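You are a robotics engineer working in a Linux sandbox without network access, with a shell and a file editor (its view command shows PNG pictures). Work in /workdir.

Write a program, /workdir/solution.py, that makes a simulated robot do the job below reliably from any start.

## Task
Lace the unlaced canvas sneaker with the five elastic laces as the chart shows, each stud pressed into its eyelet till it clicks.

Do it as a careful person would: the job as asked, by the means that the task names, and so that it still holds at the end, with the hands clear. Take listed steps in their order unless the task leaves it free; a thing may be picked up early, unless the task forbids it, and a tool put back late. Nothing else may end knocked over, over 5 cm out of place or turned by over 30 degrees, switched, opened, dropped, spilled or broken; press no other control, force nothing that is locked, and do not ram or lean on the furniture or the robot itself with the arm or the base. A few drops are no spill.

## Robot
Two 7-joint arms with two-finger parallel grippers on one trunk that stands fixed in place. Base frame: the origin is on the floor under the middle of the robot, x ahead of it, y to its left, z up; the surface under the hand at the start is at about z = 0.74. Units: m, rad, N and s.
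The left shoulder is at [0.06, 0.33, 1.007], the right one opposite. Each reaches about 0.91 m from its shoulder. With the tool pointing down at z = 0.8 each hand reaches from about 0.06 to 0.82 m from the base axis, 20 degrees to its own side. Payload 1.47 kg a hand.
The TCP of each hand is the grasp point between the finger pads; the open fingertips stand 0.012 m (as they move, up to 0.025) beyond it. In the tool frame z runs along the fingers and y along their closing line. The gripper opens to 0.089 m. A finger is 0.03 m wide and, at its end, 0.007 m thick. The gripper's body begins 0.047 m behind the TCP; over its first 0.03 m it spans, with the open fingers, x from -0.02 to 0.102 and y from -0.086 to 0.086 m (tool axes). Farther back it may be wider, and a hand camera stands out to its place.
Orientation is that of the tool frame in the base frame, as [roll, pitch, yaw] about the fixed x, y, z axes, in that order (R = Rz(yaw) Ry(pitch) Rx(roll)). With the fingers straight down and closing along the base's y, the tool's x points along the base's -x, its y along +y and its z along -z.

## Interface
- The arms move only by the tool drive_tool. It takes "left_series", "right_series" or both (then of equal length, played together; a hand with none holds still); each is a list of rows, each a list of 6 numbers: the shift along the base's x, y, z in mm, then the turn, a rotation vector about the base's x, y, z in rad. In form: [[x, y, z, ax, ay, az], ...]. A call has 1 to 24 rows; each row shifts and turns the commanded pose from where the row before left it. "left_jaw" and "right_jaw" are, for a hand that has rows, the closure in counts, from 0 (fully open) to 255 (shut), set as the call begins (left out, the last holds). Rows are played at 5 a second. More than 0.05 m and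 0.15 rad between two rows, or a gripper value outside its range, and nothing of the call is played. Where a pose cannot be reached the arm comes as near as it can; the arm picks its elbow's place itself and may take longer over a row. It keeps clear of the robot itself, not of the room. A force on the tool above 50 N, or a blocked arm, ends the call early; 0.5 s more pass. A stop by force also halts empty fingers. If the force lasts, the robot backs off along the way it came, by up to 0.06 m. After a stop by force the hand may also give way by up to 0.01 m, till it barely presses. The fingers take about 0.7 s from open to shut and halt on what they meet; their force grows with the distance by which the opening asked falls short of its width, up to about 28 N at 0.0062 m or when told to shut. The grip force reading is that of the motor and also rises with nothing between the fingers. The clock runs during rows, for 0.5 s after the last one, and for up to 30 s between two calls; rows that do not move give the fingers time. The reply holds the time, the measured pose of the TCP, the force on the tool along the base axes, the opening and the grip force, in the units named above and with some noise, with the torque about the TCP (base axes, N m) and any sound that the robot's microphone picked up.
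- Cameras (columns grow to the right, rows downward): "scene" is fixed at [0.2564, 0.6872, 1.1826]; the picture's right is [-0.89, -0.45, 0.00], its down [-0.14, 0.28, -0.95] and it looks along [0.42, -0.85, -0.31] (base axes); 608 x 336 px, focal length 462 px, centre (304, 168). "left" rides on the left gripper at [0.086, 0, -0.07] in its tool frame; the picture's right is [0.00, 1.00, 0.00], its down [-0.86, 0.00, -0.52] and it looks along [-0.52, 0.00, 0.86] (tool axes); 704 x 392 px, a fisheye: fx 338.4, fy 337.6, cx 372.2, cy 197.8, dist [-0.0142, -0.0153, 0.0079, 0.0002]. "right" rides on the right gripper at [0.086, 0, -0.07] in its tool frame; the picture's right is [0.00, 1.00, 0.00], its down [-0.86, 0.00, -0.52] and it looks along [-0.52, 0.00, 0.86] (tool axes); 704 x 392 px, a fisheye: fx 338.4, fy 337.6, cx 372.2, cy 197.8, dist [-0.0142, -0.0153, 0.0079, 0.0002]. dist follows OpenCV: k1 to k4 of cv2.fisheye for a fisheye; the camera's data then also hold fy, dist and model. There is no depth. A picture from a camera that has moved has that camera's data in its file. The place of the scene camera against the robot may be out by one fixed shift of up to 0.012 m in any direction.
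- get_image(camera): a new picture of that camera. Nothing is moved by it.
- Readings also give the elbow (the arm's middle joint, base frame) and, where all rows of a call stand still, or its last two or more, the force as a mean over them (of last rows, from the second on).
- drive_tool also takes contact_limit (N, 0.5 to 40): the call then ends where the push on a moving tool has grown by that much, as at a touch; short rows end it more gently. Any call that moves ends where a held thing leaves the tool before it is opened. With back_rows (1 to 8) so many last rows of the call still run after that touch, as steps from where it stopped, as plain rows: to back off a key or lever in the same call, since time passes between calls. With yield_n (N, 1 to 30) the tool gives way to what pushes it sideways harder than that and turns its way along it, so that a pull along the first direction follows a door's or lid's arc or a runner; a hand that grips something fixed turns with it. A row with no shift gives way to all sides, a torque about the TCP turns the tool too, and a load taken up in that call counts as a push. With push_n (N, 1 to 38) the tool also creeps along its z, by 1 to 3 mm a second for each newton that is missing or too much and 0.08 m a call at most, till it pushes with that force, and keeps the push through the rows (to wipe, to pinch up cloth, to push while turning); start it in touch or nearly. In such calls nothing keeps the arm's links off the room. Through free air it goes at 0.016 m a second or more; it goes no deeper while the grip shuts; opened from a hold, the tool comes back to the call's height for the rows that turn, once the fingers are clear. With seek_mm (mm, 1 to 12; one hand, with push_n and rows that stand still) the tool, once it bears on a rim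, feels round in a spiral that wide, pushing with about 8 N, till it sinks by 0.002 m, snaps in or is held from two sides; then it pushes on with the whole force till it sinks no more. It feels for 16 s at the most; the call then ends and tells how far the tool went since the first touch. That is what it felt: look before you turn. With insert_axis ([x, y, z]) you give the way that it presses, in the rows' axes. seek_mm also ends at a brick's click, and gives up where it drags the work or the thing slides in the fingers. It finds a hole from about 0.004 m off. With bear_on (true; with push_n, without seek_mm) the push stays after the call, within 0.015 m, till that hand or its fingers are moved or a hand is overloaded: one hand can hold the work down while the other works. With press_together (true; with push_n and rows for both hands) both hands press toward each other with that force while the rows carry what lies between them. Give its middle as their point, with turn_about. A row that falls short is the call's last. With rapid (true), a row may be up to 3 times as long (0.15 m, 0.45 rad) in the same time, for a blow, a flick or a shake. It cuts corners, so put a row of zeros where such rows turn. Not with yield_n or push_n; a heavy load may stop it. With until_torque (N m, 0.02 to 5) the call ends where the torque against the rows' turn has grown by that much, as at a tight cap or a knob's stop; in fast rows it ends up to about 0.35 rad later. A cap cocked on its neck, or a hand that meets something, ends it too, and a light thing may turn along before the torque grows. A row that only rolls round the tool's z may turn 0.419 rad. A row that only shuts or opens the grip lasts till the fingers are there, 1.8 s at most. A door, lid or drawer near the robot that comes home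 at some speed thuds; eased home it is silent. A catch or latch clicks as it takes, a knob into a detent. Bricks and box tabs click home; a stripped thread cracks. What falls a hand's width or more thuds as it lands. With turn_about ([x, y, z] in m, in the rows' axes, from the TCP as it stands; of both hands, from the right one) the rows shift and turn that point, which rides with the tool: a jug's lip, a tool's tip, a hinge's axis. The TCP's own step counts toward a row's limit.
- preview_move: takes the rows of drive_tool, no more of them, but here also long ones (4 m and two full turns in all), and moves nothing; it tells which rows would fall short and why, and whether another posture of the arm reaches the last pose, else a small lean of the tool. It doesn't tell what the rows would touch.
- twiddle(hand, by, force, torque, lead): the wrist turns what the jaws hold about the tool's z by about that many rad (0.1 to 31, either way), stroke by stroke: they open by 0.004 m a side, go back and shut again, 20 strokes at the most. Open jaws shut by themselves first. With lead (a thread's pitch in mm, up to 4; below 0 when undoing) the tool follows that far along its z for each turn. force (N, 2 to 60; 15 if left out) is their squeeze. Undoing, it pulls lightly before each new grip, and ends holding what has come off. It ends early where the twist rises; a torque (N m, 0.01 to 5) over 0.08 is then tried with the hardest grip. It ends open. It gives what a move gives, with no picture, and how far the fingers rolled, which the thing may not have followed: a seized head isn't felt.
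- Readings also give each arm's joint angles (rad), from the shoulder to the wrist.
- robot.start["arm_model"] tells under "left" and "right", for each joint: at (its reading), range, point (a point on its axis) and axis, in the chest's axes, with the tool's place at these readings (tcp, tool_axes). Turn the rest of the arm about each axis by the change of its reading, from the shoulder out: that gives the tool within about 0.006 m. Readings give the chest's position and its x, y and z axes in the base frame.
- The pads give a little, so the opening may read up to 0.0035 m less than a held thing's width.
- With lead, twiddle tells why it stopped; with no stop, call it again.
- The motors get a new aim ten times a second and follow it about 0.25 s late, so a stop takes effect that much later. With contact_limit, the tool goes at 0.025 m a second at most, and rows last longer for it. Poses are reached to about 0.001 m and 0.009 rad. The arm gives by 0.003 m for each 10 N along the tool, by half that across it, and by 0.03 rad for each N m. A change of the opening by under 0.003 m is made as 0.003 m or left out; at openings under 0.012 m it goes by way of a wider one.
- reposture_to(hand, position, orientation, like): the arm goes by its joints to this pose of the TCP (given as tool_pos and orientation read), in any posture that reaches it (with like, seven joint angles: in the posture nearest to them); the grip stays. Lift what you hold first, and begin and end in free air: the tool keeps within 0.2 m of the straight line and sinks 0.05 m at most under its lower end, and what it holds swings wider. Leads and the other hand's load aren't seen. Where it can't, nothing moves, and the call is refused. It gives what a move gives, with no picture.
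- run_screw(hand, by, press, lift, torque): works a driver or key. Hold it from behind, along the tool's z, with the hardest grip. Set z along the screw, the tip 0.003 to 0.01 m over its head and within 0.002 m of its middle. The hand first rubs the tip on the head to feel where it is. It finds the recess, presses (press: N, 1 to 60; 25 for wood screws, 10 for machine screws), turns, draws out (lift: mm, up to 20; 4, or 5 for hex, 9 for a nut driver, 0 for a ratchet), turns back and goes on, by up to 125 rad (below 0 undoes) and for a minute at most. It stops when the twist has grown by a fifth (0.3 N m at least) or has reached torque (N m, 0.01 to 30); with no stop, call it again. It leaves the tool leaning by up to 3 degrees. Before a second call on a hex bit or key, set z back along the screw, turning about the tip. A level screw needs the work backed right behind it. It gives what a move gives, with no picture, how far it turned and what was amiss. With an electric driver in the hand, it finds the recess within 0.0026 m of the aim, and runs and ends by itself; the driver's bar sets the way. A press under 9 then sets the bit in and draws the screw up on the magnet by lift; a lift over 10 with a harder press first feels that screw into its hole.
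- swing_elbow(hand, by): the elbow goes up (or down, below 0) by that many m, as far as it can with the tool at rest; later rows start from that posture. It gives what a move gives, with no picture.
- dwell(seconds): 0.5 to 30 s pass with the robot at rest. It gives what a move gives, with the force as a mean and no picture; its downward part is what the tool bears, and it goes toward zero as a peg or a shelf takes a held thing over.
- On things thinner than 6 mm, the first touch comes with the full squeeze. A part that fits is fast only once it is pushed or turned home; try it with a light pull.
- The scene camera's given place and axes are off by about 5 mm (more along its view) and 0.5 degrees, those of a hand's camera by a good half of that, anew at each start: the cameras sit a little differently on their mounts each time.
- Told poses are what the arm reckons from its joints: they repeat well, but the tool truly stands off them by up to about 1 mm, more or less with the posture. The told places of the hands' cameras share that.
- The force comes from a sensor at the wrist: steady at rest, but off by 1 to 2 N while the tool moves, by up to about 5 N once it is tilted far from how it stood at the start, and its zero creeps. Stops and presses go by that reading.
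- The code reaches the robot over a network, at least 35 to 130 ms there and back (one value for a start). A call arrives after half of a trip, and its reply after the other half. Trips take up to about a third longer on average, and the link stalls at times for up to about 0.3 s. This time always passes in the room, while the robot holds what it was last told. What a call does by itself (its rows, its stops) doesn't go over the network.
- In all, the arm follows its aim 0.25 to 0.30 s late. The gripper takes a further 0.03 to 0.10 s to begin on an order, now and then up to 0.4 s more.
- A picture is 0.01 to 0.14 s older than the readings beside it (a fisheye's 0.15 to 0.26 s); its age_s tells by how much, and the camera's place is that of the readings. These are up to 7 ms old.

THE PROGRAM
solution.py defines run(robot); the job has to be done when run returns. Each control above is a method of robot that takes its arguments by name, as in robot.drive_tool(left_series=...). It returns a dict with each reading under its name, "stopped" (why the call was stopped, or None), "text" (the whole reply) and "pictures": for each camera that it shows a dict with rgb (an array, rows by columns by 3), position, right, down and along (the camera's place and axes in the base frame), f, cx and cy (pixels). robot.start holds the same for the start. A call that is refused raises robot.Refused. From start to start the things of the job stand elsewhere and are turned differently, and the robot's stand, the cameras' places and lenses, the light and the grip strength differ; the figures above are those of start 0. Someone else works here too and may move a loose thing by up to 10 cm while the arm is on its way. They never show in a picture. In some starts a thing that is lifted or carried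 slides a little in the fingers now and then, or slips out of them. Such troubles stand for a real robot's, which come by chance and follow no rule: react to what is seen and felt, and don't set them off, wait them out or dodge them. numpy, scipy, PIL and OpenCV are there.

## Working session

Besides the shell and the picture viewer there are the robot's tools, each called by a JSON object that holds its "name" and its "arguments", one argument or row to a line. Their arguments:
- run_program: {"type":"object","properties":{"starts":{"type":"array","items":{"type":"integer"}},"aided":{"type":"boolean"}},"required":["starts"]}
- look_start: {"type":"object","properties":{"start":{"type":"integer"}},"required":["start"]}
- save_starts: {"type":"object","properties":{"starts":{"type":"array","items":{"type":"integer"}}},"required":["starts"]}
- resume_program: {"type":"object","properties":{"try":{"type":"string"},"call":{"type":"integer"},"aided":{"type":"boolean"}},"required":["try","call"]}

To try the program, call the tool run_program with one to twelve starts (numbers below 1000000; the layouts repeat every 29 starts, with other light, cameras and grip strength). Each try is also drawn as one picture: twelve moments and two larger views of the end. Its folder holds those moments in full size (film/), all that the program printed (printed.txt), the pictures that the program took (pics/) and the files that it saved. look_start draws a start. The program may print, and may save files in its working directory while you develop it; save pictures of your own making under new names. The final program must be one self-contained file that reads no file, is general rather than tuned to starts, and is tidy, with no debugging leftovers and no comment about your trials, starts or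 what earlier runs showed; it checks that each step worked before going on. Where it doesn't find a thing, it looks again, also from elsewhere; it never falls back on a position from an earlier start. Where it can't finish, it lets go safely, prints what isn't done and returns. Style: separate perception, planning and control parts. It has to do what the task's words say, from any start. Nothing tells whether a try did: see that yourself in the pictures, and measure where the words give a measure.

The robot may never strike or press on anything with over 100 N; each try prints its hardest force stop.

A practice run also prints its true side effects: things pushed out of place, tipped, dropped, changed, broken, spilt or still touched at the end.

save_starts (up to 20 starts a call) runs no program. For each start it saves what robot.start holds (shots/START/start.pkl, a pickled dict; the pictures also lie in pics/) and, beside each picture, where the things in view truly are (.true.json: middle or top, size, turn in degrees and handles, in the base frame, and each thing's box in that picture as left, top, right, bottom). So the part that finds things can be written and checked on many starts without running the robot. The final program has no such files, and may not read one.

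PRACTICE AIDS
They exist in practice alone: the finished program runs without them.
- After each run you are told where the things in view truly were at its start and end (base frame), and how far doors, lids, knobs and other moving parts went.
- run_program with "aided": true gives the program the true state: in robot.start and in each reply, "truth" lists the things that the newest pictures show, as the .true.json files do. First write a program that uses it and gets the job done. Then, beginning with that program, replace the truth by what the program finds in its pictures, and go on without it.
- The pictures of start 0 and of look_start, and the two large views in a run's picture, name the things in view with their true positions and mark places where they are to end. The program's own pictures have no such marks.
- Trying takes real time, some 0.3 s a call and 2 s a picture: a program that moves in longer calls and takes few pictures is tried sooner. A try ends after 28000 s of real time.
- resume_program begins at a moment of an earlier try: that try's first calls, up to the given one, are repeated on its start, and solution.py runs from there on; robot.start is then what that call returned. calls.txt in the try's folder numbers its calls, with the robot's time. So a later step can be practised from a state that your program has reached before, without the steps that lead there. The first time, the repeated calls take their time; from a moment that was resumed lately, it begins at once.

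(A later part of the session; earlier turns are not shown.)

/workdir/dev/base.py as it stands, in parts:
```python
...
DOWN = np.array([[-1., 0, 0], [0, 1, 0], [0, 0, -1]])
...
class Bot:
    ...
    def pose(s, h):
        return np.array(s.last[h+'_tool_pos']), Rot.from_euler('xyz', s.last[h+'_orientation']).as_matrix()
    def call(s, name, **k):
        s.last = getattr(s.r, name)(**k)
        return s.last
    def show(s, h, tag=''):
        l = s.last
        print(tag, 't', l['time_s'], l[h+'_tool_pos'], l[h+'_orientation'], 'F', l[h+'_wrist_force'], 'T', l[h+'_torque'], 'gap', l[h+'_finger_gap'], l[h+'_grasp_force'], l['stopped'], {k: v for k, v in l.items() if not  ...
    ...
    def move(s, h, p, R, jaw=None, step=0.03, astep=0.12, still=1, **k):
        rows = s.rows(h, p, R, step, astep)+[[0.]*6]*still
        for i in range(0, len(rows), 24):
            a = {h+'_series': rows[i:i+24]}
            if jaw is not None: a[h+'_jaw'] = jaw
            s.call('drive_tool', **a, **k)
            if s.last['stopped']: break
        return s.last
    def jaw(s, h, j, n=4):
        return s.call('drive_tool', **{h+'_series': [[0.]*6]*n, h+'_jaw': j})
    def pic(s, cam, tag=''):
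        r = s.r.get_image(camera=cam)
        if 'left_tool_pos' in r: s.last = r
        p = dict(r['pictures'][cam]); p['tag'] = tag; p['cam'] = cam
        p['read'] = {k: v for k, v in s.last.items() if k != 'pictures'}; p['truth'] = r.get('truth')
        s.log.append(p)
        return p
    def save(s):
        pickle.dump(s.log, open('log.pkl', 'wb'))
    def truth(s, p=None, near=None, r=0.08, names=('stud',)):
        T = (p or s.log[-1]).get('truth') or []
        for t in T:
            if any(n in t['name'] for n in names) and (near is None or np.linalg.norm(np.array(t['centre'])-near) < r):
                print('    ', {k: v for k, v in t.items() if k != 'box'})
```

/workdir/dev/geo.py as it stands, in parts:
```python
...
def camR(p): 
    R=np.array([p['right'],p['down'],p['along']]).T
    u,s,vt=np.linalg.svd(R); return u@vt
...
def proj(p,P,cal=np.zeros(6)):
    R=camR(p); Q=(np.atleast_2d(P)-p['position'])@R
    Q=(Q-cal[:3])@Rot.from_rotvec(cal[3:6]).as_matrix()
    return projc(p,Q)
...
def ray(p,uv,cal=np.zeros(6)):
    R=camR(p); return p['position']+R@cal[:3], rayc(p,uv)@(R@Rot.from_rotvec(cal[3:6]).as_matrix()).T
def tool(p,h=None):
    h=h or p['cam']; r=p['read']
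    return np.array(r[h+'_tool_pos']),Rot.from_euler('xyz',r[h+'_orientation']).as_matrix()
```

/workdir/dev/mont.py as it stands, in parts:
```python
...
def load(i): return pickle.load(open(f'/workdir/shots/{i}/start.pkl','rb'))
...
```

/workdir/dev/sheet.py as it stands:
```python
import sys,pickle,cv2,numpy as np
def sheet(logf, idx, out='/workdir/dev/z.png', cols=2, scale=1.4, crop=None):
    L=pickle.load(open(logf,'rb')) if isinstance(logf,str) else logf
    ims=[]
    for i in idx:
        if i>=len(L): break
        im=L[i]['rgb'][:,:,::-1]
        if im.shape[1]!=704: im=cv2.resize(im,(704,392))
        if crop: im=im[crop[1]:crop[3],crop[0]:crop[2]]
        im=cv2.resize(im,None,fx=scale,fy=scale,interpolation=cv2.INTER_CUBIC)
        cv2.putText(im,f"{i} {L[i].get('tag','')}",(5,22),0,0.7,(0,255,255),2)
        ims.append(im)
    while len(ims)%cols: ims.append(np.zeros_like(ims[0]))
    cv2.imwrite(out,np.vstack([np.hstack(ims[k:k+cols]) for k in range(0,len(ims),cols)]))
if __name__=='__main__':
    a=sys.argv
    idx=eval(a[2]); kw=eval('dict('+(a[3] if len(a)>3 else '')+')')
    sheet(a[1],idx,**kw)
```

View /workdir/dev/z.png

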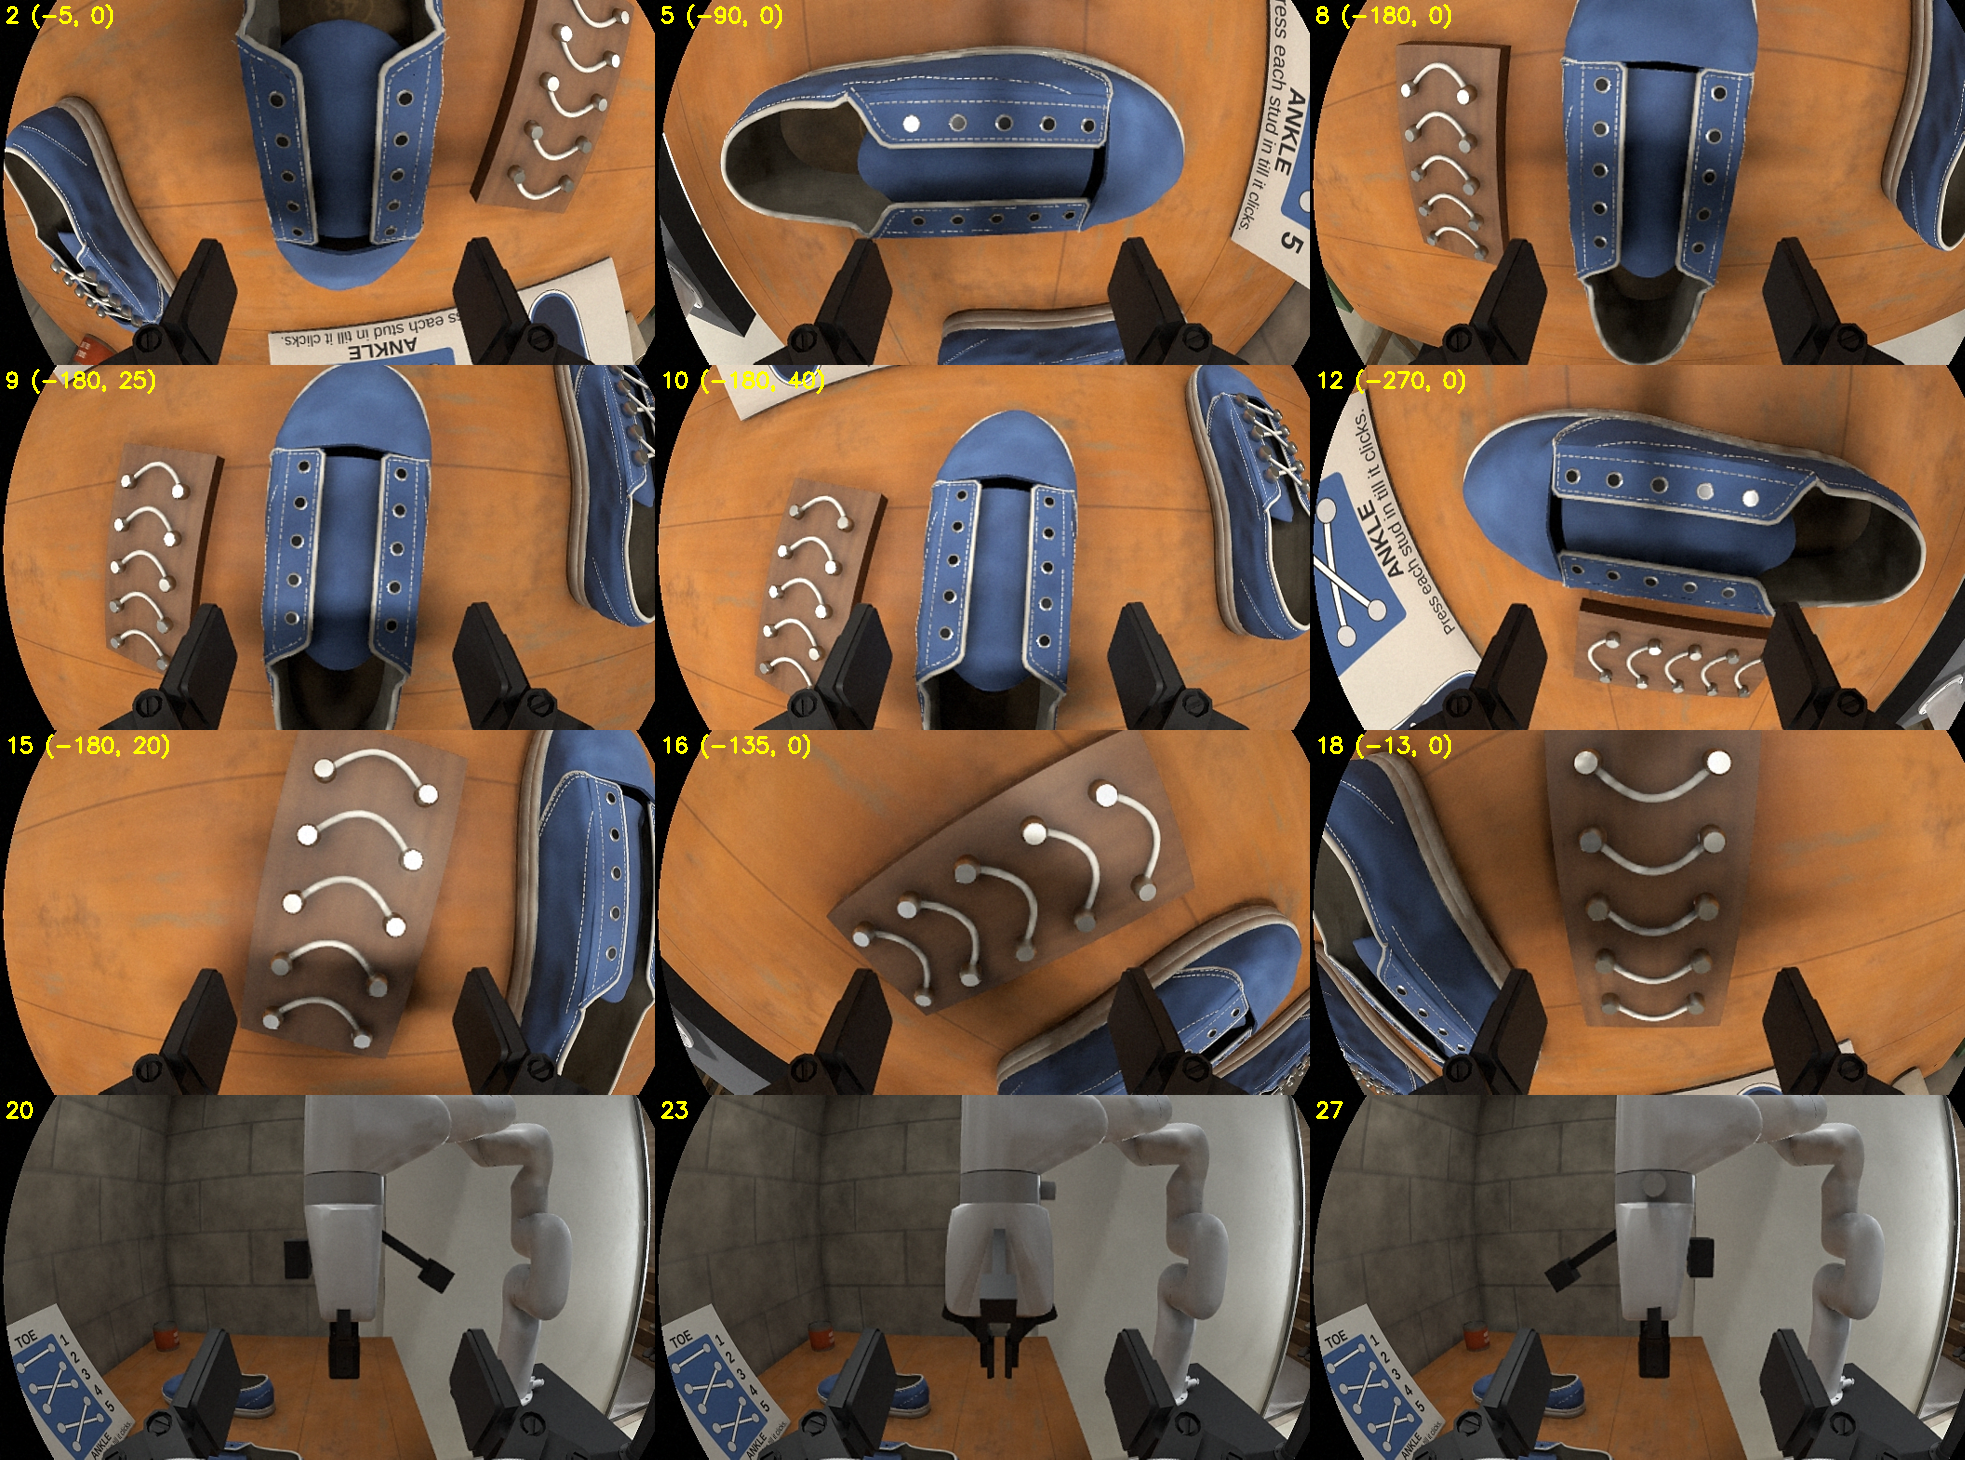

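```bash
cd /workdir/dev; cat > tri2.py <<'E'
from geo import *
np.set_printoptions(suppress=True,linewidth=160,precision=3)
L=pickle.load(open('/workdir/runs/005_start28/log.pkl','rb'))
def Rz(a): return Rot.from_rotvec([0,0,a]).as_matrix()
for p in L[2:14:3]:
    t,R=tool(p); print((R.T@(p['position']-t)*1000).round(2), np.degrees(Rot.from_matrix(R.T@camR(p)).as_euler('xyz')).round(3))
M=np.array([[0.0575-0.0188*i,s*0.0248-0.0015,0.7995+0.0026*i] for s in(1,-1) for i in range(5)])
P=M@Rz(np.radians(-5)).T+[0.642,-0.074,0]
def blob(p,uv,r):
    im=p['rgb'].astype(np.float32); g=im[:,:,2]-im[:,:,0]
    S=6; n=int(r*2.2*S)
    for it in range(4):
        w=cv2.warpAffine(g,np.array([[1/S,0,uv[0]-n/S],[0,1/S,uv[1]-n/S]]),(2*n+1,2*n+1),flags=cv2.INTER_CUBIC|cv2.WARP_INVERSE_MAP)
        w=cv2.GaussianBlur(w,(0,0),3)
        m=(w<0.5*np.percentile(w,70)).astype(np.uint8)
        m=cv2.morphologyEx(m,cv2.MORPH_OPEN,cv2.getStructuringElement(2,(int(r*S*.6)|1,)*2))
        k,lab,st,ce=cv2.connectedComponentsWithStats(m)
        ok=[j for j in range(1,k) if st[j,0]>0 and st[j,1]>0 and st[j,0]+st[j,2]<2*n+1 and st[j,1]+st[j,3]<2*n+1]
        if not ok: return None
        j=min(ok,key=lambda j:np.hypot(*(ce[j]-n))); uv=uv+(ce[j]-n)/S
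    c=max(cv2.findContours((lab==j).astype(np.uint8),0,1)[0],key=len)[:,0]
    return uv,uv+(c-ce[j])/S
cal=np.zeros(6)
for rep in range(2):
  O=[]
  for i in range(2,14):
    for j in range(10):
        d=np.linalg.norm(P[j]-L[i]['position']); uv=proj(L[i],P[j],cal)[0]
        r=blob(L[i],uv,338*0.004/d*(1.3 if rep==0 else 1))
        if r is not None and np.linalg.norm(r[0]-uv)<(12 if rep==0 else 4): O.append((i,j,r[0],r[1]))
  def res(x,per=False):
    Q=x[6:36].reshape(-1,3)
    out=[]
    for i in range(2,14):
        o=[a for a in O if a[0]==i]
        if not o: continue
        sh=x[36+3*(i-2):39+3*(i-2)] if per else 0
        out.append((proj(L[i],Q[[a[1] for a in o]]-sh,x[:6])-np.array([a[2] for a in o])).ravel())
    return np.concatenate(out+[x[:3]/0.003*0.3,x[3:6]/0.005*0.3]+([x[36:]/0.0005*0.3] if per else []))
  s=least_squares(res,np.r_[np.zeros(6),P.ravel()],x_scale=1e-3,loss='soft_l1',f_scale=0.5)
  cal=s.x[:6]; P=s.x[6:].reshape(-1,3); print(len(O),cal*1000,np.std(s.fun),np.median(abs(s.fun)))
s=least_squares(res,np.r_[s.x,np.zeros(36)],x_scale=1e-3,loss='soft_l1',f_scale=0.5,args=(True,))
cal=s.x[:6]; P=s.x[6:36].reshape(-1,3); print(len(O),cal*1000,np.std(s.fun),np.median(abs(s.fun))); SH=s.x[36:].reshape(-1,3); print(SH*1000)
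print(((P-[0.642,-0.074,0.74])@Rz(np.radians(-5))*1000).round(2))
# flap normals from the outlines
for side in (0,1):
    def r2(x):
        n=Rz(np.radians(-5))@np.array([x[0],x[1],1]); n/=np.linalg.norm(n); out=[]
        for i,j,uv,c in O:
            if j//5!=side: continue
            o,d=ray(L[i],c[::6],cal); X=o+d*(((P[j]-SH[i-2]-o)@n)/(d@n))[:,None]; X-=X.mean(0)
            v=P[j]-o; dist=np.linalg.norm(v)
            if -v@n/dist<0.6: out.append(np.zeros(len(X))) if False else None
            out.append((np.linalg.norm(X,axis=1)-x[2])*1000)
        return np.concatenate(out)
    q=least_squares(r2,[0.13,0.3*(1-2*side),0.004],loss='soft_l1',f_scale=0.2); print(side,np.degrees(np.arctan(q.x[:2])),q.x[2])
pickle.dump((cal,P,SH),open('tri2.pkl','wb'))
E
python3 tri2.py
```

```text
[ 85.74   0.92 -69.79] [-31.239  -0.015  89.982]
[ 87.1    0.79 -70.2 ] [-31.151   0.008  89.925]
[ 86.84  -0.43 -70.23] [-31.058   0.03   89.972]
[ 86.26  -0.95 -70.07] [-31.012  -0.037  90.023]
120 [  0.002   0.678   1.976   3.952   7.534 -11.647] 0.3372652636615785 0.2251180220812472
120 [  0.004   0.665   1.994   3.877   7.517 -11.485] 0.3371997511240101 0.22309000004092638
120 [ 0.676 -0.043 -0.138 -0.263  2.859  0.519] 0.1108382387193001 0.06788411936568142
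[[ 0.132 -0.021 -0.262]
 [-0.205  0.269 -0.485]
 [-0.178  0.017 -0.318]
 [-0.109 -0.144  0.067]
 [-0.106 -0.278  0.1  ]
 [ 0.172  0.055  0.262]
 [ 0.044  0.139  0.216]
 [ 0.002  0.054  0.241]
 [ 0.128 -0.447  0.299]
 [-0.113  0.036  0.224]
 [ 0.098  0.096 -0.179]
 [ 0.132  0.174 -0.221]]
[[ 59.78  25.26  57.79]
 [ 40.38  25.    60.89]
 [ 21.08  24.74  63.92]
 [  1.74  24.44  66.97]
 [-17.59  24.15  70.07]
 [ 60.43 -25.31  57.93]
 [ 41.1  -25.56  60.98]
 [ 21.77 -25.85  64.06]
 [  2.48 -26.08  67.15]
 [-16.9  -26.39  70.2 ]]
0 [7.681 8.017] 0.0038670375052791803
1 [ 8.018 -7.125] 0.0038820119716001696
```

```bash
cd /workdir/dev; cat >> tri2.py <<'E'
print('--- with tool pose')
Rc=Rot.from_euler('xyz',[-31.1,0,90],degrees=True).as_matrix()
for i in range(2,19):
    t,R=tool(L[i]); q=t+R@[0.086,0,-0.07]
    print(i,((L[i]['position']-q)*1000).round(2),np.degrees(Rot.from_matrix(camR(L[i])@(R@Rc).T).as_rotvec()).round(2), L[i]['age_s'])
    L[i]['position']=q; L[i]['right'],L[i]['down'],L[i]['along']=(R@Rc).T
s=least_squares(res,np.r_[np.zeros(6),P.ravel()],x_scale=1e-3,loss='soft_l1',f_scale=0.5)
cal=s.x[:6]; P=s.x[6:].reshape(-1,3); print(len(O),cal*1000,np.std(s.fun),np.median(abs(s.fun)))
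print(((P-[0.642,-0.074,0.74])@Rz(np.radians(-5))*1000).round(2))
E
python3 tri2.py | sed -n '/--- with/,$p'; python3 - <<'E'
from geo import *
np.set_printoptions(suppress=True,linewidth=160,precision=2)
Rc=Rot.from_euler('xyz',[-31.1,0,90],degrees=True).as_matrix()
for i in range(8):
    s=pickle.load(open(f'/workdir/shots/{i}/start.pkl','rb'))
    o=[]
    for h in('left','right'):
        p=s['pictures'][h]; p['read']=s; t,R=tool(p,h)
        o+= [(p['position']-t-R@[0.086,0,-0.07])*1000,np.degrees(Rot.from_matrix(camR(p)@(R@Rc).T).as_rotvec())]
    print(i,*o)
E
```

```text
--- with tool pose
2 [ 0.33  0.89 -0.21] [-0.03 -0.14  0.02] 0.22
3 [0.63 0.22 0.16] [-0.03 -0.18  0.06] 0.215
4 [ 0.62  0.8  -0.1 ] [-0.06 -0.12  0.04] 0.213
5 [0.79 1.1  0.2 ] [-0.05 -0.01  0.07] 0.212
6 [ 0.89  1.04 -0.12] [-0.05 -0.04  0.05] 0.208
7 [ 0.7   0.57 -0.17] [-0.05 -0.06 -0.04] 0.207
8 [0.84 0.43 0.23] [-0.03 -0.04  0.03] 0.216
9 [1.11 0.56 0.38] [-0.06 -0.05  0.06] 0.213
10 [0.78 0.56 0.14] [ 0.03 -0.06  0.08] 0.209
11 [0.86 0.48 0.07] [-0.04 -0.09 -0.02] 0.219
12 [0.75 0.59 0.14] [-0.04 -0.11  0.06] 0.218
13 [ 0.43  0.49 -0.12] [ 0.03 -0.06  0.06] 0.21
14 [ 0.99  0.53 -0.02] [0.02 0.03 0.03] 0.219
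15 [0.6  0.8  0.03] [-0.06 -0.05  0.02] 0.217
16 [ 0.81  1.28 -0.1 ] [-0.12 -0.09  0.07] 0.217
17 [ 0.64  0.66 -0.03] [ 0.   -0.14  0.09] 0.215
18 [0.56 0.82 0.1 ] [-0.05 -0.08  0.04] 0.217
120 [ 0.654 -0.482  0.435 -1.827  3.718 -7.853] 0.32427616483609395 0.18662723235681256
[[ 58.64  24.81  57.6 ]
 [ 39.33  24.41  60.69]
 [ 20.11  24.    63.71]
 [  0.85  23.55  66.77]
 [-18.43  23.12  69.86]
 [ 59.69 -25.56  57.62]
 [ 40.45 -25.97  60.68]
 [ 21.18 -26.44  63.75]
 [  1.95 -26.82  66.85]
 [-17.38 -27.31  69.92]]
0 [-0.2  -0.59  0.  ] [-0.14 -0.08  0.06] [-1.4  -0.03 -0.2 ] [-0.2  -0.04 -0.05]
1 [ 0.2   0.52 -0.1 ] [0.01 0.04 0.09] [ 0.   -0.71  0.  ] [-0.01 -0.03  0.03]
2 [-1.1   0.19  0.2 ] [-0.17 -0.04 -0.06] [0.6 0.8 0.2] [-0.17 -0.03  0.02]
3 [-0.1   0.36  0.  ] [-0.13 -0.18 -0.06] [ 0.04 -0.61 -0.03] [-0.16 -0.12 -0.05]
4 [-0.2  -0.59  0.2 ] [-0.01 -0.03  0.03] [-0.8   0.92  0.  ] [-0.02 -0.03  0.  ]
5 [-0.54 -0.22  0.03] [-0.1  -0.14 -0.03] [-0.9   1.22 -0.1 ] [-0.06 -0.11  0.01]
6 [0.56 0.28 0.13] [ 0.02 -0.15 -0.1 ] [-0.7  -1.22  0.1 ] [-0.03 -0.14 -0.05]
7 [-0.76 -0.13  0.27] [0.07 0.06 0.02] [-0.3   0.85 -0.3 ] [ 0.1  -0.03  0.01]
```

```bash
cd /workdir; cat > dev/e4.py <<'E'
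def frame(n, yaw):
    """tool axes: z along -n, x toward -(yaw dir)"""
    z = -np.asarray(n, float); z /= np.linalg.norm(z)
    x = -np.array([np.cos(yaw), np.sin(yaw), 0]); x -= z*(x@z); x /= np.linalg.norm(x)
    return np.c_[x, np.cross(z, x), z]
def run(robot):
    b = Bot(robot)
    h = 'right'
    try:
        b.move('left', [0.35,0.4,1.0], DOWN)
        R = Rz(-13*D)@DOWN
        b.move(h, [0.565, 0.070, 0.88], R, jaw=190)
        b.move(h, [0.565, 0.070, 0.80], R, still=2)
        b.move(h, [0.565, 0.070, 0.7852], R, still=2); b.show(h); b.pic(h)
        b.jaw(h, 255); b.show(h, 'grip'); b.pic(h); b.truth(near=np.array([0.565,0.07,0.757]), r=0.01)
        g = b.pose(h)[0]
        tipz = g[2]-0.748
        b.move(h, [0.565, 0.070, 0.93], R, step=0.01)
        Rs = Rz(-5*D)
        e = np.array([0.642,-0.074,0.74])+Rs@np.array([0.0592-0.01927*2, -0.0262, 0.0576+0.00307*2])
        n = Rs@np.array([np.tan(9*D), -np.tan(8*D), 1]); n /= np.linalg.norm(n)
        R = frame(n, -5*D)
        b.move(h, e+n*(tipz+0.08)+[0,0.03,0], R)
        b.move(h, e+n*(tipz+0.02)+[0,0.0,0], R, step=0.01, still=3); b.pic(h)
        b.move(h, e+n*(tipz+0.004), R, step=0.01, still=3); b.pic(h)
        for ox, oy in [(0,6),(0,4),(0,3),(0,2),(0,1),(0,0),(0,-1),(0,-2),(0,-3),(0,-4),(4,0),(3,0),(2,0),(1,0),(-1,0),(-2,0),(-3,0),(-4,0)]:
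            o = R@np.array([ox,oy,0])/1000
            b.move(h, e+n*(tipz+0.004)+o, R, step=0.01, still=2)
            p0 = R.T@(b.pose(h)[0]-e-n*tipz)*1000
            b.call('drive_tool', right_series=[list(-n*0.6)+[0,0,0]]*22, contact_limit=2.5)
            p1 = R.T@(b.pose(h)[0]-e-n*tipz)*1000
            print((ox,oy), p0.round(1), p1.round(1), (R.T@b.last['right_wrist_force']).round(1), b.last['right_finger_gap'], (b.last['stopped'] or '')[:30], [l for l in b.last['text'].split('\n') if not l.startswith(('left','right','chest','time','stopped'))])
            if (ox,oy) in [(0,6),(0,0),(2,0),(-2,0)]:
                b.pic(h, (ox,oy)); b.truth(near=e, r=0.02); b.truth(names=('unlaced',))
            b.move(h, b.pose(h)[0]+n*(0.004+p1[2]/1000), R, step=0.004, still=0)
    finally:
        b.save()
E
cat dev/base.py dev/e4.py > solution.py
```

```text
(no output)
```

{"name": "run_program", "arguments": {
  "starts": [28],
  "aided": true
}}

```text
start 28: the program ran to its end; ended at 109 s after 71 calls; force stops 0; side effects: tieless lace b is still touched; tieless lace is still touched; picture: runs/006_start28/film.png
truly, at the start (base frame, m): elastic lace middle [0.581, 0.093, 0.758]; lace stud middle [0.577, 0.121, 0.757], turned -103.0 degrees; lace stud middle [0.565, 0.07, 0.757], turned -103.0 degrees; elastic lace middle [0.614, 0.085, 0.758]; lace stud middle [0.61, 0.113, 0.757], turned -103.0 degrees; lace stud middle [0.598, 0.062, 0.757], turned -103.0 degrees; elastic lace middle [0.647, 0.077, 0.758]; lace stud middle [0.644, 0.105, 0.757], turned -103.0 degrees; lace stud middle [0.631, 0.054, 0.757], turned -103.0 degrees; elastic lace middle [0.68, 0.069, 0.758]; lace stud middle [0.677, 0.097, 0.757], turned -103.0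 degrees; lace stud middle [0.665, 0.046, 0.757], turned -103.0 degrees; lace stud middle [0.71, 0.089, 0.757], turned -103.0 degrees; lace stud middle [0.698, 0.038, 0.757], turned -103.0 degrees; unlaced canvas sneaker middle [0.642, -0.074, 0.781], turned -95.0 degrees; lace holder middle [0.644, 0.078, 0.748], turned -103.0 degrees
truly, at the end (base frame, m): elastic lace middle [0.67, -0.109, 0.808]; lace stud middle [0.672, -0.088, 0.802], turned 70.0 degrees; lace stud middle [0.666, -0.104, 0.816], turned -95.0 degrees; elastic lace middle [0.614, 0.085, 0.758]; lace stud middle [0.61, 0.113, 0.757], turned -103.0 degrees; lace stud middle [0.598, 0.062, 0.757], turned -103.0 degrees; elastic lace middle [0.647, 0.077, 0.758]; lace stud middle [0.643, 0.105, 0.757], turned -103.0 degrees; lace stud middle [0.631, 0.054, 0.757], turned -103.0 degrees; elastic lace middle [0.68, 0.069, 0.758]; lace stud middle [0.677, 0.097, 0.757], turned -103.0 degrees; lace stud middle [0.665, 0.046, 0.757], turned -103.0 degrees; elastic lace middle [0.713, 0.061, 0.758]; lace stud middle [0.71, 0.089, 0.757], turned -103.0 degrees; lace stud middle [0.698, 0.038, 0.757], turned -103.0 degrees; unlaced canvas sneaker middle [0.642, -0.075, 0.781], turned -95.0 degrees
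 'size': [0.012, 0.012, 0.017], 'yaw': 71.0, 'tilt': 178, 'foot_top_z': [0.794, 0.812]}
     {'name': 'lace stud', 'centre': [0.661, -0.104, 0.813], 'size': [0.012, 0.012, 0.017], 'yaw': -96.0, 'tilt': 12, 'foot_top_z': [0.803, 0.823]}
     {'name': 'unlaced canvas sneaker', 'centre': [0.642, -0.074, 0.781], 'size': [0.104, 0.282, 0.082], 'yaw': -95.0, 'tilt': 0, 'foot_top_z': [0.74, 0.822]}
(0, -1) [ 0.1 -1.6 -3.7] [-0.4 -1.1  0.3] [-0.1  0.3 -0.7] 0.0116 stopped in row 10 (right hand) []
(0, -2) [ 0.5 -2.4 -3.7] [-0.3 -1.6 -0.1] [ 0.1  0.1 -0.7] 0.0116 stopped in row 9 (right hand): []
(0, -3) [ 0.1 -2.8 -3.3] [-0.6 -2.1 -0.1] [-0.4  0.5 -0.8] 0.0116 stopped in row 9 (right hand): []
(0, -4) [ 0.4 -3.7 -4.4] [-0.2 -3.  -0.1] [-0.   0.5 -0.8] 0.0116 stopped in row 10 (right hand) []
(4, 0) [ 3.7  0.3 -4.3] [ 3.9  0.4 -0.1] [ 0.1  0.1 -0.7] 0.0116 stopped in row 11 (right hand) []
(3, 0) [ 3.7  0.1 -3.3] [ 3.7 -0.1 -0. ] [-0.4  0.1 -0.7] 0.0116 stopped in row 10 (right hand) []
(2, 0) [ 2.  -0.6 -4.2] [ 1.5 -0.2 -0.2] [-0.1  0.1 -1. ] 0.0116 stopped in row 11 (right hand) []
     {'name': 'lace stud', 'centre': [0.672, -0.088, 0.802], 'size': [0.012, 0.012, 0.017], 'yaw': 70.0, 'tilt': 177, 'foot_top_z': [0.793, 0.811]}
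     {'name': 'lace stud', 'centre': [0.66, -0.104, 0.813], 'size': [0.012, 0.012, 0.017], 'yaw': -95.0, 'tilt': 12, 'foot_top_z': [0.803, 0.824]}
     {'name': 'unlaced canvas sneaker', 'centre': [0.642, -0.075, 0.781], 'size': [0.104, 0.282, 0.082], 'yaw': -95.0, 'tilt': 0, 'foot_top_z': [0.74, 0.822]}
(1, 0) [ 1.3  0.2 -3.8] [ 0.6  1.1 -0. ] [-0.3  0.2 -1.1] 0.0116 stopped in row 11 (right hand) []
(-1, 0) [-1.   0.5 -4.4] [-1.   0.6  0.1] [ 0.2  0.4 -1. ] 0.0116 stopped in row 11 (right hand) []
(-2, 0) [-1.9 -0.1 -4.4] [-2.3  0.3  0. ] [-0.  -0.  -0.5] 0.0116 stopped in row 10 (right hand) []
     {'name': 'lace stud', 'centre': [0.672, -0.088, 0.802], 'size': [0.012, 0.012, 0.017], 'yaw': 70.0, 'tilt': 177, 'foot_top_z': [0.793, 0.812]}
     {'name': 'lace stud', 'centre': [0.664, -0.104, 0.813], 'size': [0.012, 0.012, 0.017], 'yaw': -96.0, 'tilt': 12, 'foot_top_z': [0.803, 0.823]}
     {'name': 'unlaced canvas sneaker', 'centre': [0.642, -0.075, 0.781], 'size': [0.104, 0.282, 0.082], 'yaw': -95.0, 'tilt': 0, 'foot_top_z': [0.74, 0.822]}
(-3, 0) [-2.6  1.1 -4.1] [-3.2  0.7 -0.2] [-0.5 -0.1 -0.6] 0.0116 stopped in row 11 (right hand) []
(-4, 0) [-3.9  0.5 -3.4] [-3.8  0.5 -0.1] [-0.4 -0.2 -1. ] 0.0116 stopped in row 10 (right hand) []
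```

```bash
cd /workdir; grep -v "^     {" runs/006_start28/printed.txt | cut -c1-130 | head -9;  python3 dev/sheet.py runs/006_start28/log.pkl "[1,2,3,4,5,7]" "crop=(250,140,490,340),scale=2.7,cols=3"
```

```text
 t 7.7 [0.5652, 0.0696, 0.7861] [3.14, 0.0, 2.911] F [-0.1, -0.1, 0.3] T [0.03, -0.02, 0.01] gap 0.0228 0.1 None {}
grip t 9.4 [0.5652, 0.0696, 0.786] [3.14, 0.0, 2.911] F [0.0, -0.1, 0.3] T [0.02, -0.01, 0.01] gap 0.0116 27.9 None {}
(0, 6) [-0.6  6.3 -3.9] [-0.2  6.1  0.4] [ 0.2  0.1 -0.7] 0.0116 stopped in row 11 (right hand) []
(0, 4) [ 0.2  3.9 -4.5] [-0.5  3.1 -0.8] [-0.2 -1.1 -0.6] 0.0116 stopped in row 8 (right hand): []
(0, 3) [ 0.4  2.7 -4.5] [ 0.3  2.1 -0.1] [-0.3  0.1 -1. ] 0.0116 stopped in row 11 (right hand) []
(0, 2) [-0.2  2.4 -3.5] [-0.5  2.2 -0.1] [-0.7 -0.  -0.9] 0.0116 stopped in row 10 (right hand) []
(0, 1) [-0.4  0.6 -3.8] [-0.3  0.9 -0. ] [-0.4 -0.  -1.1] 0.0116 stopped in row 11 (right hand) []
(0, 0) [ 0.6  0.1 -4.3] [ 0.6 -0.1 -0. ] [-0.5 -0.1 -1. ] 0.0116 stopped in row 11 (right hand) []
(0, -1) [ 0.1 -1.6 -3.7] [-0.4 -1.1  0.3] [-0.1  0.3 -0.7] 0.0116 stopped in row 10 (right hand) []
```

View /workdir/dev/z.png

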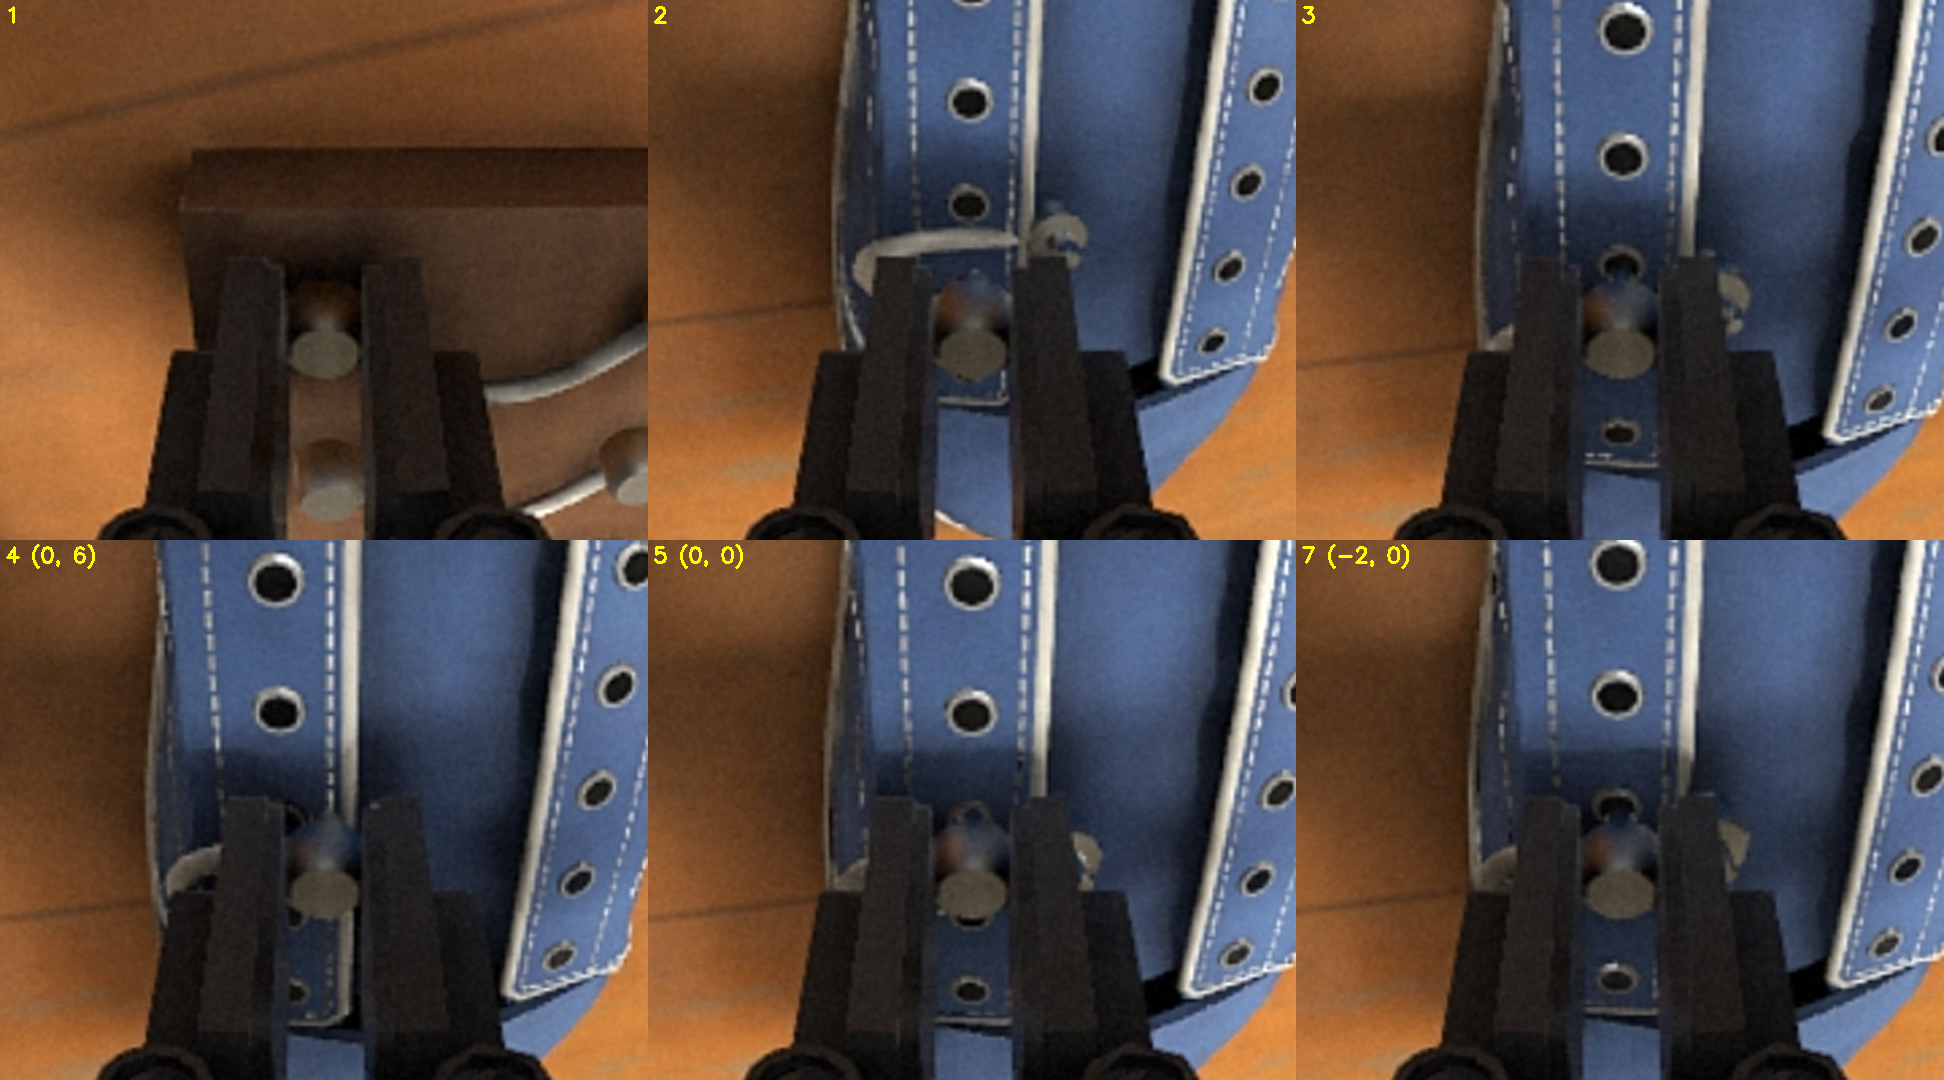

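```bash
cd /workdir; head -24 runs/006_start28/calls.txt | tr '\n' ';'; cat >> dev/base.py <<'E'
def frame(n, yaw):
    z = -np.asarray(n, float); z /= np.linalg.norm(z)
    x = -np.array([np.cos(yaw), np.sin(yaw), 0]); x -= z*(x@z); x /= np.linalg.norm(x)
    return np.c_[x, np.cross(z, x), z]
def extra(r):
    return [l for l in r['text'].split('\n') if not l.startswith(('left','right','chest','time'))]
E
cat > dev/e5.py <<'E'
def run(robot):
    b = Bot(robot)
    h = 'right'
    try:
        tipz = 0.786-0.748
        Rs = Rz(-5*D)
        e = np.array([0.642,-0.074,0.74])+Rs@np.array([0.0592-0.01927*2, -0.0262, 0.0576+0.00307*2])
        n = Rs@np.array([np.tan(9*D), -np.tan(8*D), 1]); n /= np.linalg.norm(n)
        R = frame(n, -5*D)
        b.call('dwell', seconds=0.5)
        b.move(h, e+n*(tipz+0.003)+R@[0.0005,0,0], R, step=0.01, still=3); b.pic(h)
        for k in range(16):
            b.call('drive_tool', right_series=[list(-n*0.75)+[0,0,0]]*2+[[0]*6]*2)
            p1 = R.T@(b.pose(h)[0]-e-n*tipz)*1000
            print(k, p1.round(1), (R.T@b.last['right_wrist_force']).round(1), b.last['right_finger_gap'], extra(b.last))
            if k%2==1:
                b.pic(h, k); b.truth(near=e+n*0.005, r=0.009)
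            if b.last['stopped'] or b.last['right_wrist_force'][2]>38: break
        b.jaw(h, 190); b.show(h)
        b.move(h, e+n*(tipz+0.04), R, step=0.01, still=3); b.pic(h); b.truth(near=e, r=0.07)
    finally:
        b.save()
E
cat dev/base.py dev/e5.py > solution.py
```

```text
1 2.0 s drive_tool;2 4.7 s drive_tool;3 6.4 s drive_tool;4 7.7 s drive_tool;5 7.8 s get_image;6 9.4 s drive_tool;7 9.6 s get_image;8 13.4 s drive_tool;9 15.7 s drive_tool;10 18.4 s drive_tool;11 18.5 s get_image;12 20.2 s drive_tool;13 20.3 s get_image;14 21.6 s drive_tool;15 24.5 s drive_tool;16 24.6 s get_image;17 25.7 s drive_tool;18 26.9 s drive_tool;19 29.2 s drive_tool;20 30.2 s drive_tool;21 31.5 s drive_tool;22 34.2 s drive_tool;23 35.1 s drive_tool;24 36.4 s drive_tool;
```

{"name": "resume_program", "arguments": {
  "try": "runs/006_start28",
  "call": 12,
  "aided": true
}}

```text
start 28: the program ran to its end; ended at 52 s after 30 calls; force stops 0; side effects: none; picture: runs/007_start28/film.png
truly, at the start (base frame, m): elastic lace middle [0.581, 0.093, 0.758]; lace stud middle [0.577, 0.121, 0.757], turned -103.0 degrees; lace stud middle [0.565, 0.07, 0.757], turned -103.0 degrees; elastic lace middle [0.614, 0.085, 0.758]; lace stud middle [0.61, 0.113, 0.757], turned -103.0 degrees; lace stud middle [0.598, 0.062, 0.757], turned -103.0 degrees; elastic lace middle [0.647, 0.077, 0.758]; lace stud middle [0.644, 0.105, 0.757], turned -103.0 degrees; lace stud middle [0.631, 0.054, 0.757], turned -103.0 degrees; elastic lace middle [0.68, 0.069, 0.758]; lace stud middle [0.677, 0.097, 0.757], turned -103.0 degrees; lace stud middle [0.665, 0.046, 0.757], turned -103.0 degrees; lace stud middle [0.71, 0.089, 0.757], turned -103.0 degrees; lace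 stud middle [0.698, 0.038, 0.757], turned -103.0 degrees; unlaced canvas sneaker middle [0.642, -0.074, 0.781], turned -95.0 degrees; lace holder middle [0.644, 0.078, 0.748], turned -103.0 degrees
truly, at the end (base frame, m): elastic lace middle [0.675, -0.108, 0.805]; lace stud middle [0.673, -0.088, 0.802], turned 72.0 degrees; lace stud middle [0.664, -0.104, 0.81], turned -96.0 degrees; elastic lace middle [0.614, 0.085, 0.758]; lace stud middle [0.61, 0.113, 0.757], turned -103.0 degrees; lace stud middle [0.598, 0.062, 0.757], turned -103.0 degrees; elastic lace middle [0.647, 0.077, 0.758]; lace stud middle [0.643, 0.105, 0.757], turned -103.0 degrees; lace stud middle [0.631, 0.054, 0.757], turned -103.0 degrees; elastic lace middle [0.68, 0.069, 0.758]; lace stud middle [0.677, 0.097, 0.757], turned -103.0 degrees; lace stud middle [0.665, 0.046, 0.757], turned -103.0 degrees; elastic lace middle [0.713, 0.061, 0.758]; lace stud middle [0.71, 0.089, 0.757], turned -103.0 degrees; lace stud middle [0.698, 0.038, 0.757], turned -103.0 degrees; unlaced canvas sneaker middle [0.642, -0.074, 0.781], turned -95.0 degrees
0 [-0.2  0.2 -2.4] [ 0.   0.2 -0.2] 0.0116 []
1 [-0.2 -0.2 -0.8] [-0.3 -0.3 -0.5] 0.0116 []
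     {'name': 'lace stud', 'centre': [0.662, -0.104, 0.814], 'size': [0.012, 0.012, 0.017], 'yaw': -96.0, 'tilt': 12, 'foot_top_z': [0.803, 0.824]}
2 [-0.3 -0.2 -0.6] [ 0.   0.1 -2.3] 0.0116 []
3 [-0.3 -0.   0.4] [ 0.3 -0.3 -3.8] 0.0116 []
     {'name': 'lace stud', 'centre': [0.662, -0.104, 0.813], 'size': [0.012, 0.012, 0.017], 'yaw': -96.0, 'tilt': 12, 'foot_top_z': [0.803, 0.823]}
4 [-0.5  0.1  0.9] [ 0.9 -0.2 -4.8] 0.0116 []
5 [-0.7 -0.1  0.9] [ 1.2 -0.5 -6.1] 0.0116 []
     {'name': 'lace stud', 'centre': [0.662, -0.104, 0.812], 'size': [0.012, 0.012, 0.017], 'yaw': -96.0, 'tilt': 12, 'foot_top_z': [0.802, 0.822]}
6 [-0.8 -0.   1.1] [ 1.4 -0.9 -7.5] 0.0116 []
7 [-0.9 -0.   1.4] [ 1.7 -0.4 -9.6] 0.0116 []
     {'name': 'lace stud', 'centre': [0.662, -0.103, 0.811], 'size': [0.012, 0.012, 0.017], 'yaw': -96.0, 'tilt': 12, 'foot_top_z': [0.801, 0.822]}
8 [-1.3  0.3  1.5] [  2.4  -0.3 -10.8] 0.0116 []
9 [-1.5  0.1  1.9] [  1.5  -0.7 -11.4] 0.0116 []
     {'name': 'lace stud', 'centre': [0.662, -0.104, 0.811], 'size': [0.012, 0.012, 0.017], 'yaw': -96.0, 'tilt': 13, 'foot_top_z': [0.801, 0.821]}
10 [-1.8 -0.1  2.3] [  1.7  -0.5 -13.1] 0.0116 []
11 [-2.4 -0.   2.6] [  1.   -0.7 -14. ] 0.0116 []
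     {'name': 'lace stud', 'centre': [0.663, -0.104, 0.81], 'size': [0.012, 0.012, 0.017], 'yaw': -96.0, 'tilt': 16, 'foot_top_z': [0.8, 0.821]}
12 [-3.4 -0.1  3. ] [  1.   -1.  -14.7] 0.0116 []
13 [-3.6 -0.2  3.4] [  0.4  -0.3 -16.1] 0.0116 []
     {'name': 'lace stud', 'centre': [0.664, -0.104, 0.81], 'size': [0.012, 0.012, 0.017], 'yaw': -96.0, 'tilt': 22, 'foot_top_z': [0.799, 0.821]}
14 [-4.  -0.2  4.2] [ -0.4  -0.8 -16.3] 0.0116 []
15 [-4.2 -0.2  4.5] [  0.3  -0.9 -17.1] 0.0116 []
     {'name': 'lace stud', 'centre': [0.664, -0.104, 0.81], 'size': [0.012, 0.012, 0.017], 'yaw': -96.0, 'tilt': 26, 'foot_top_z': [0.799, 0.82]}
 t 49.9 [0.6692, -0.1073, 0.8358] [2.999, -0.143, 3.067] F [-0.2, -0.1, 0.3] T [0.01, -0.03, 0.0] gap 0.022 0.0 None {}
     {'name': 'lace stud', 'centre': [0.673, -0.088, 0.802], 'size': [0.012, 0.012, 0.017], 'yaw': 72.0, 'tilt': 173, 'foot_top_z': [0.793, 0.812]}
     {'name': 'lace stud', 'centre': [0.664, -0.104, 0.81], 'size': [0.012, 0.012, 0.017], 'yaw': -96.0, 'tilt': 25, 'foot_top_z': [0.799, 0.82]}
```

```bash
cd /workdir; python3 dev/sheet.py runs/007_start28/log.pkl "[0,2,4,6,8,9]" "crop=(250,100,490,320),scale=2.7,cols=3"
```

```text
(no output)
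```

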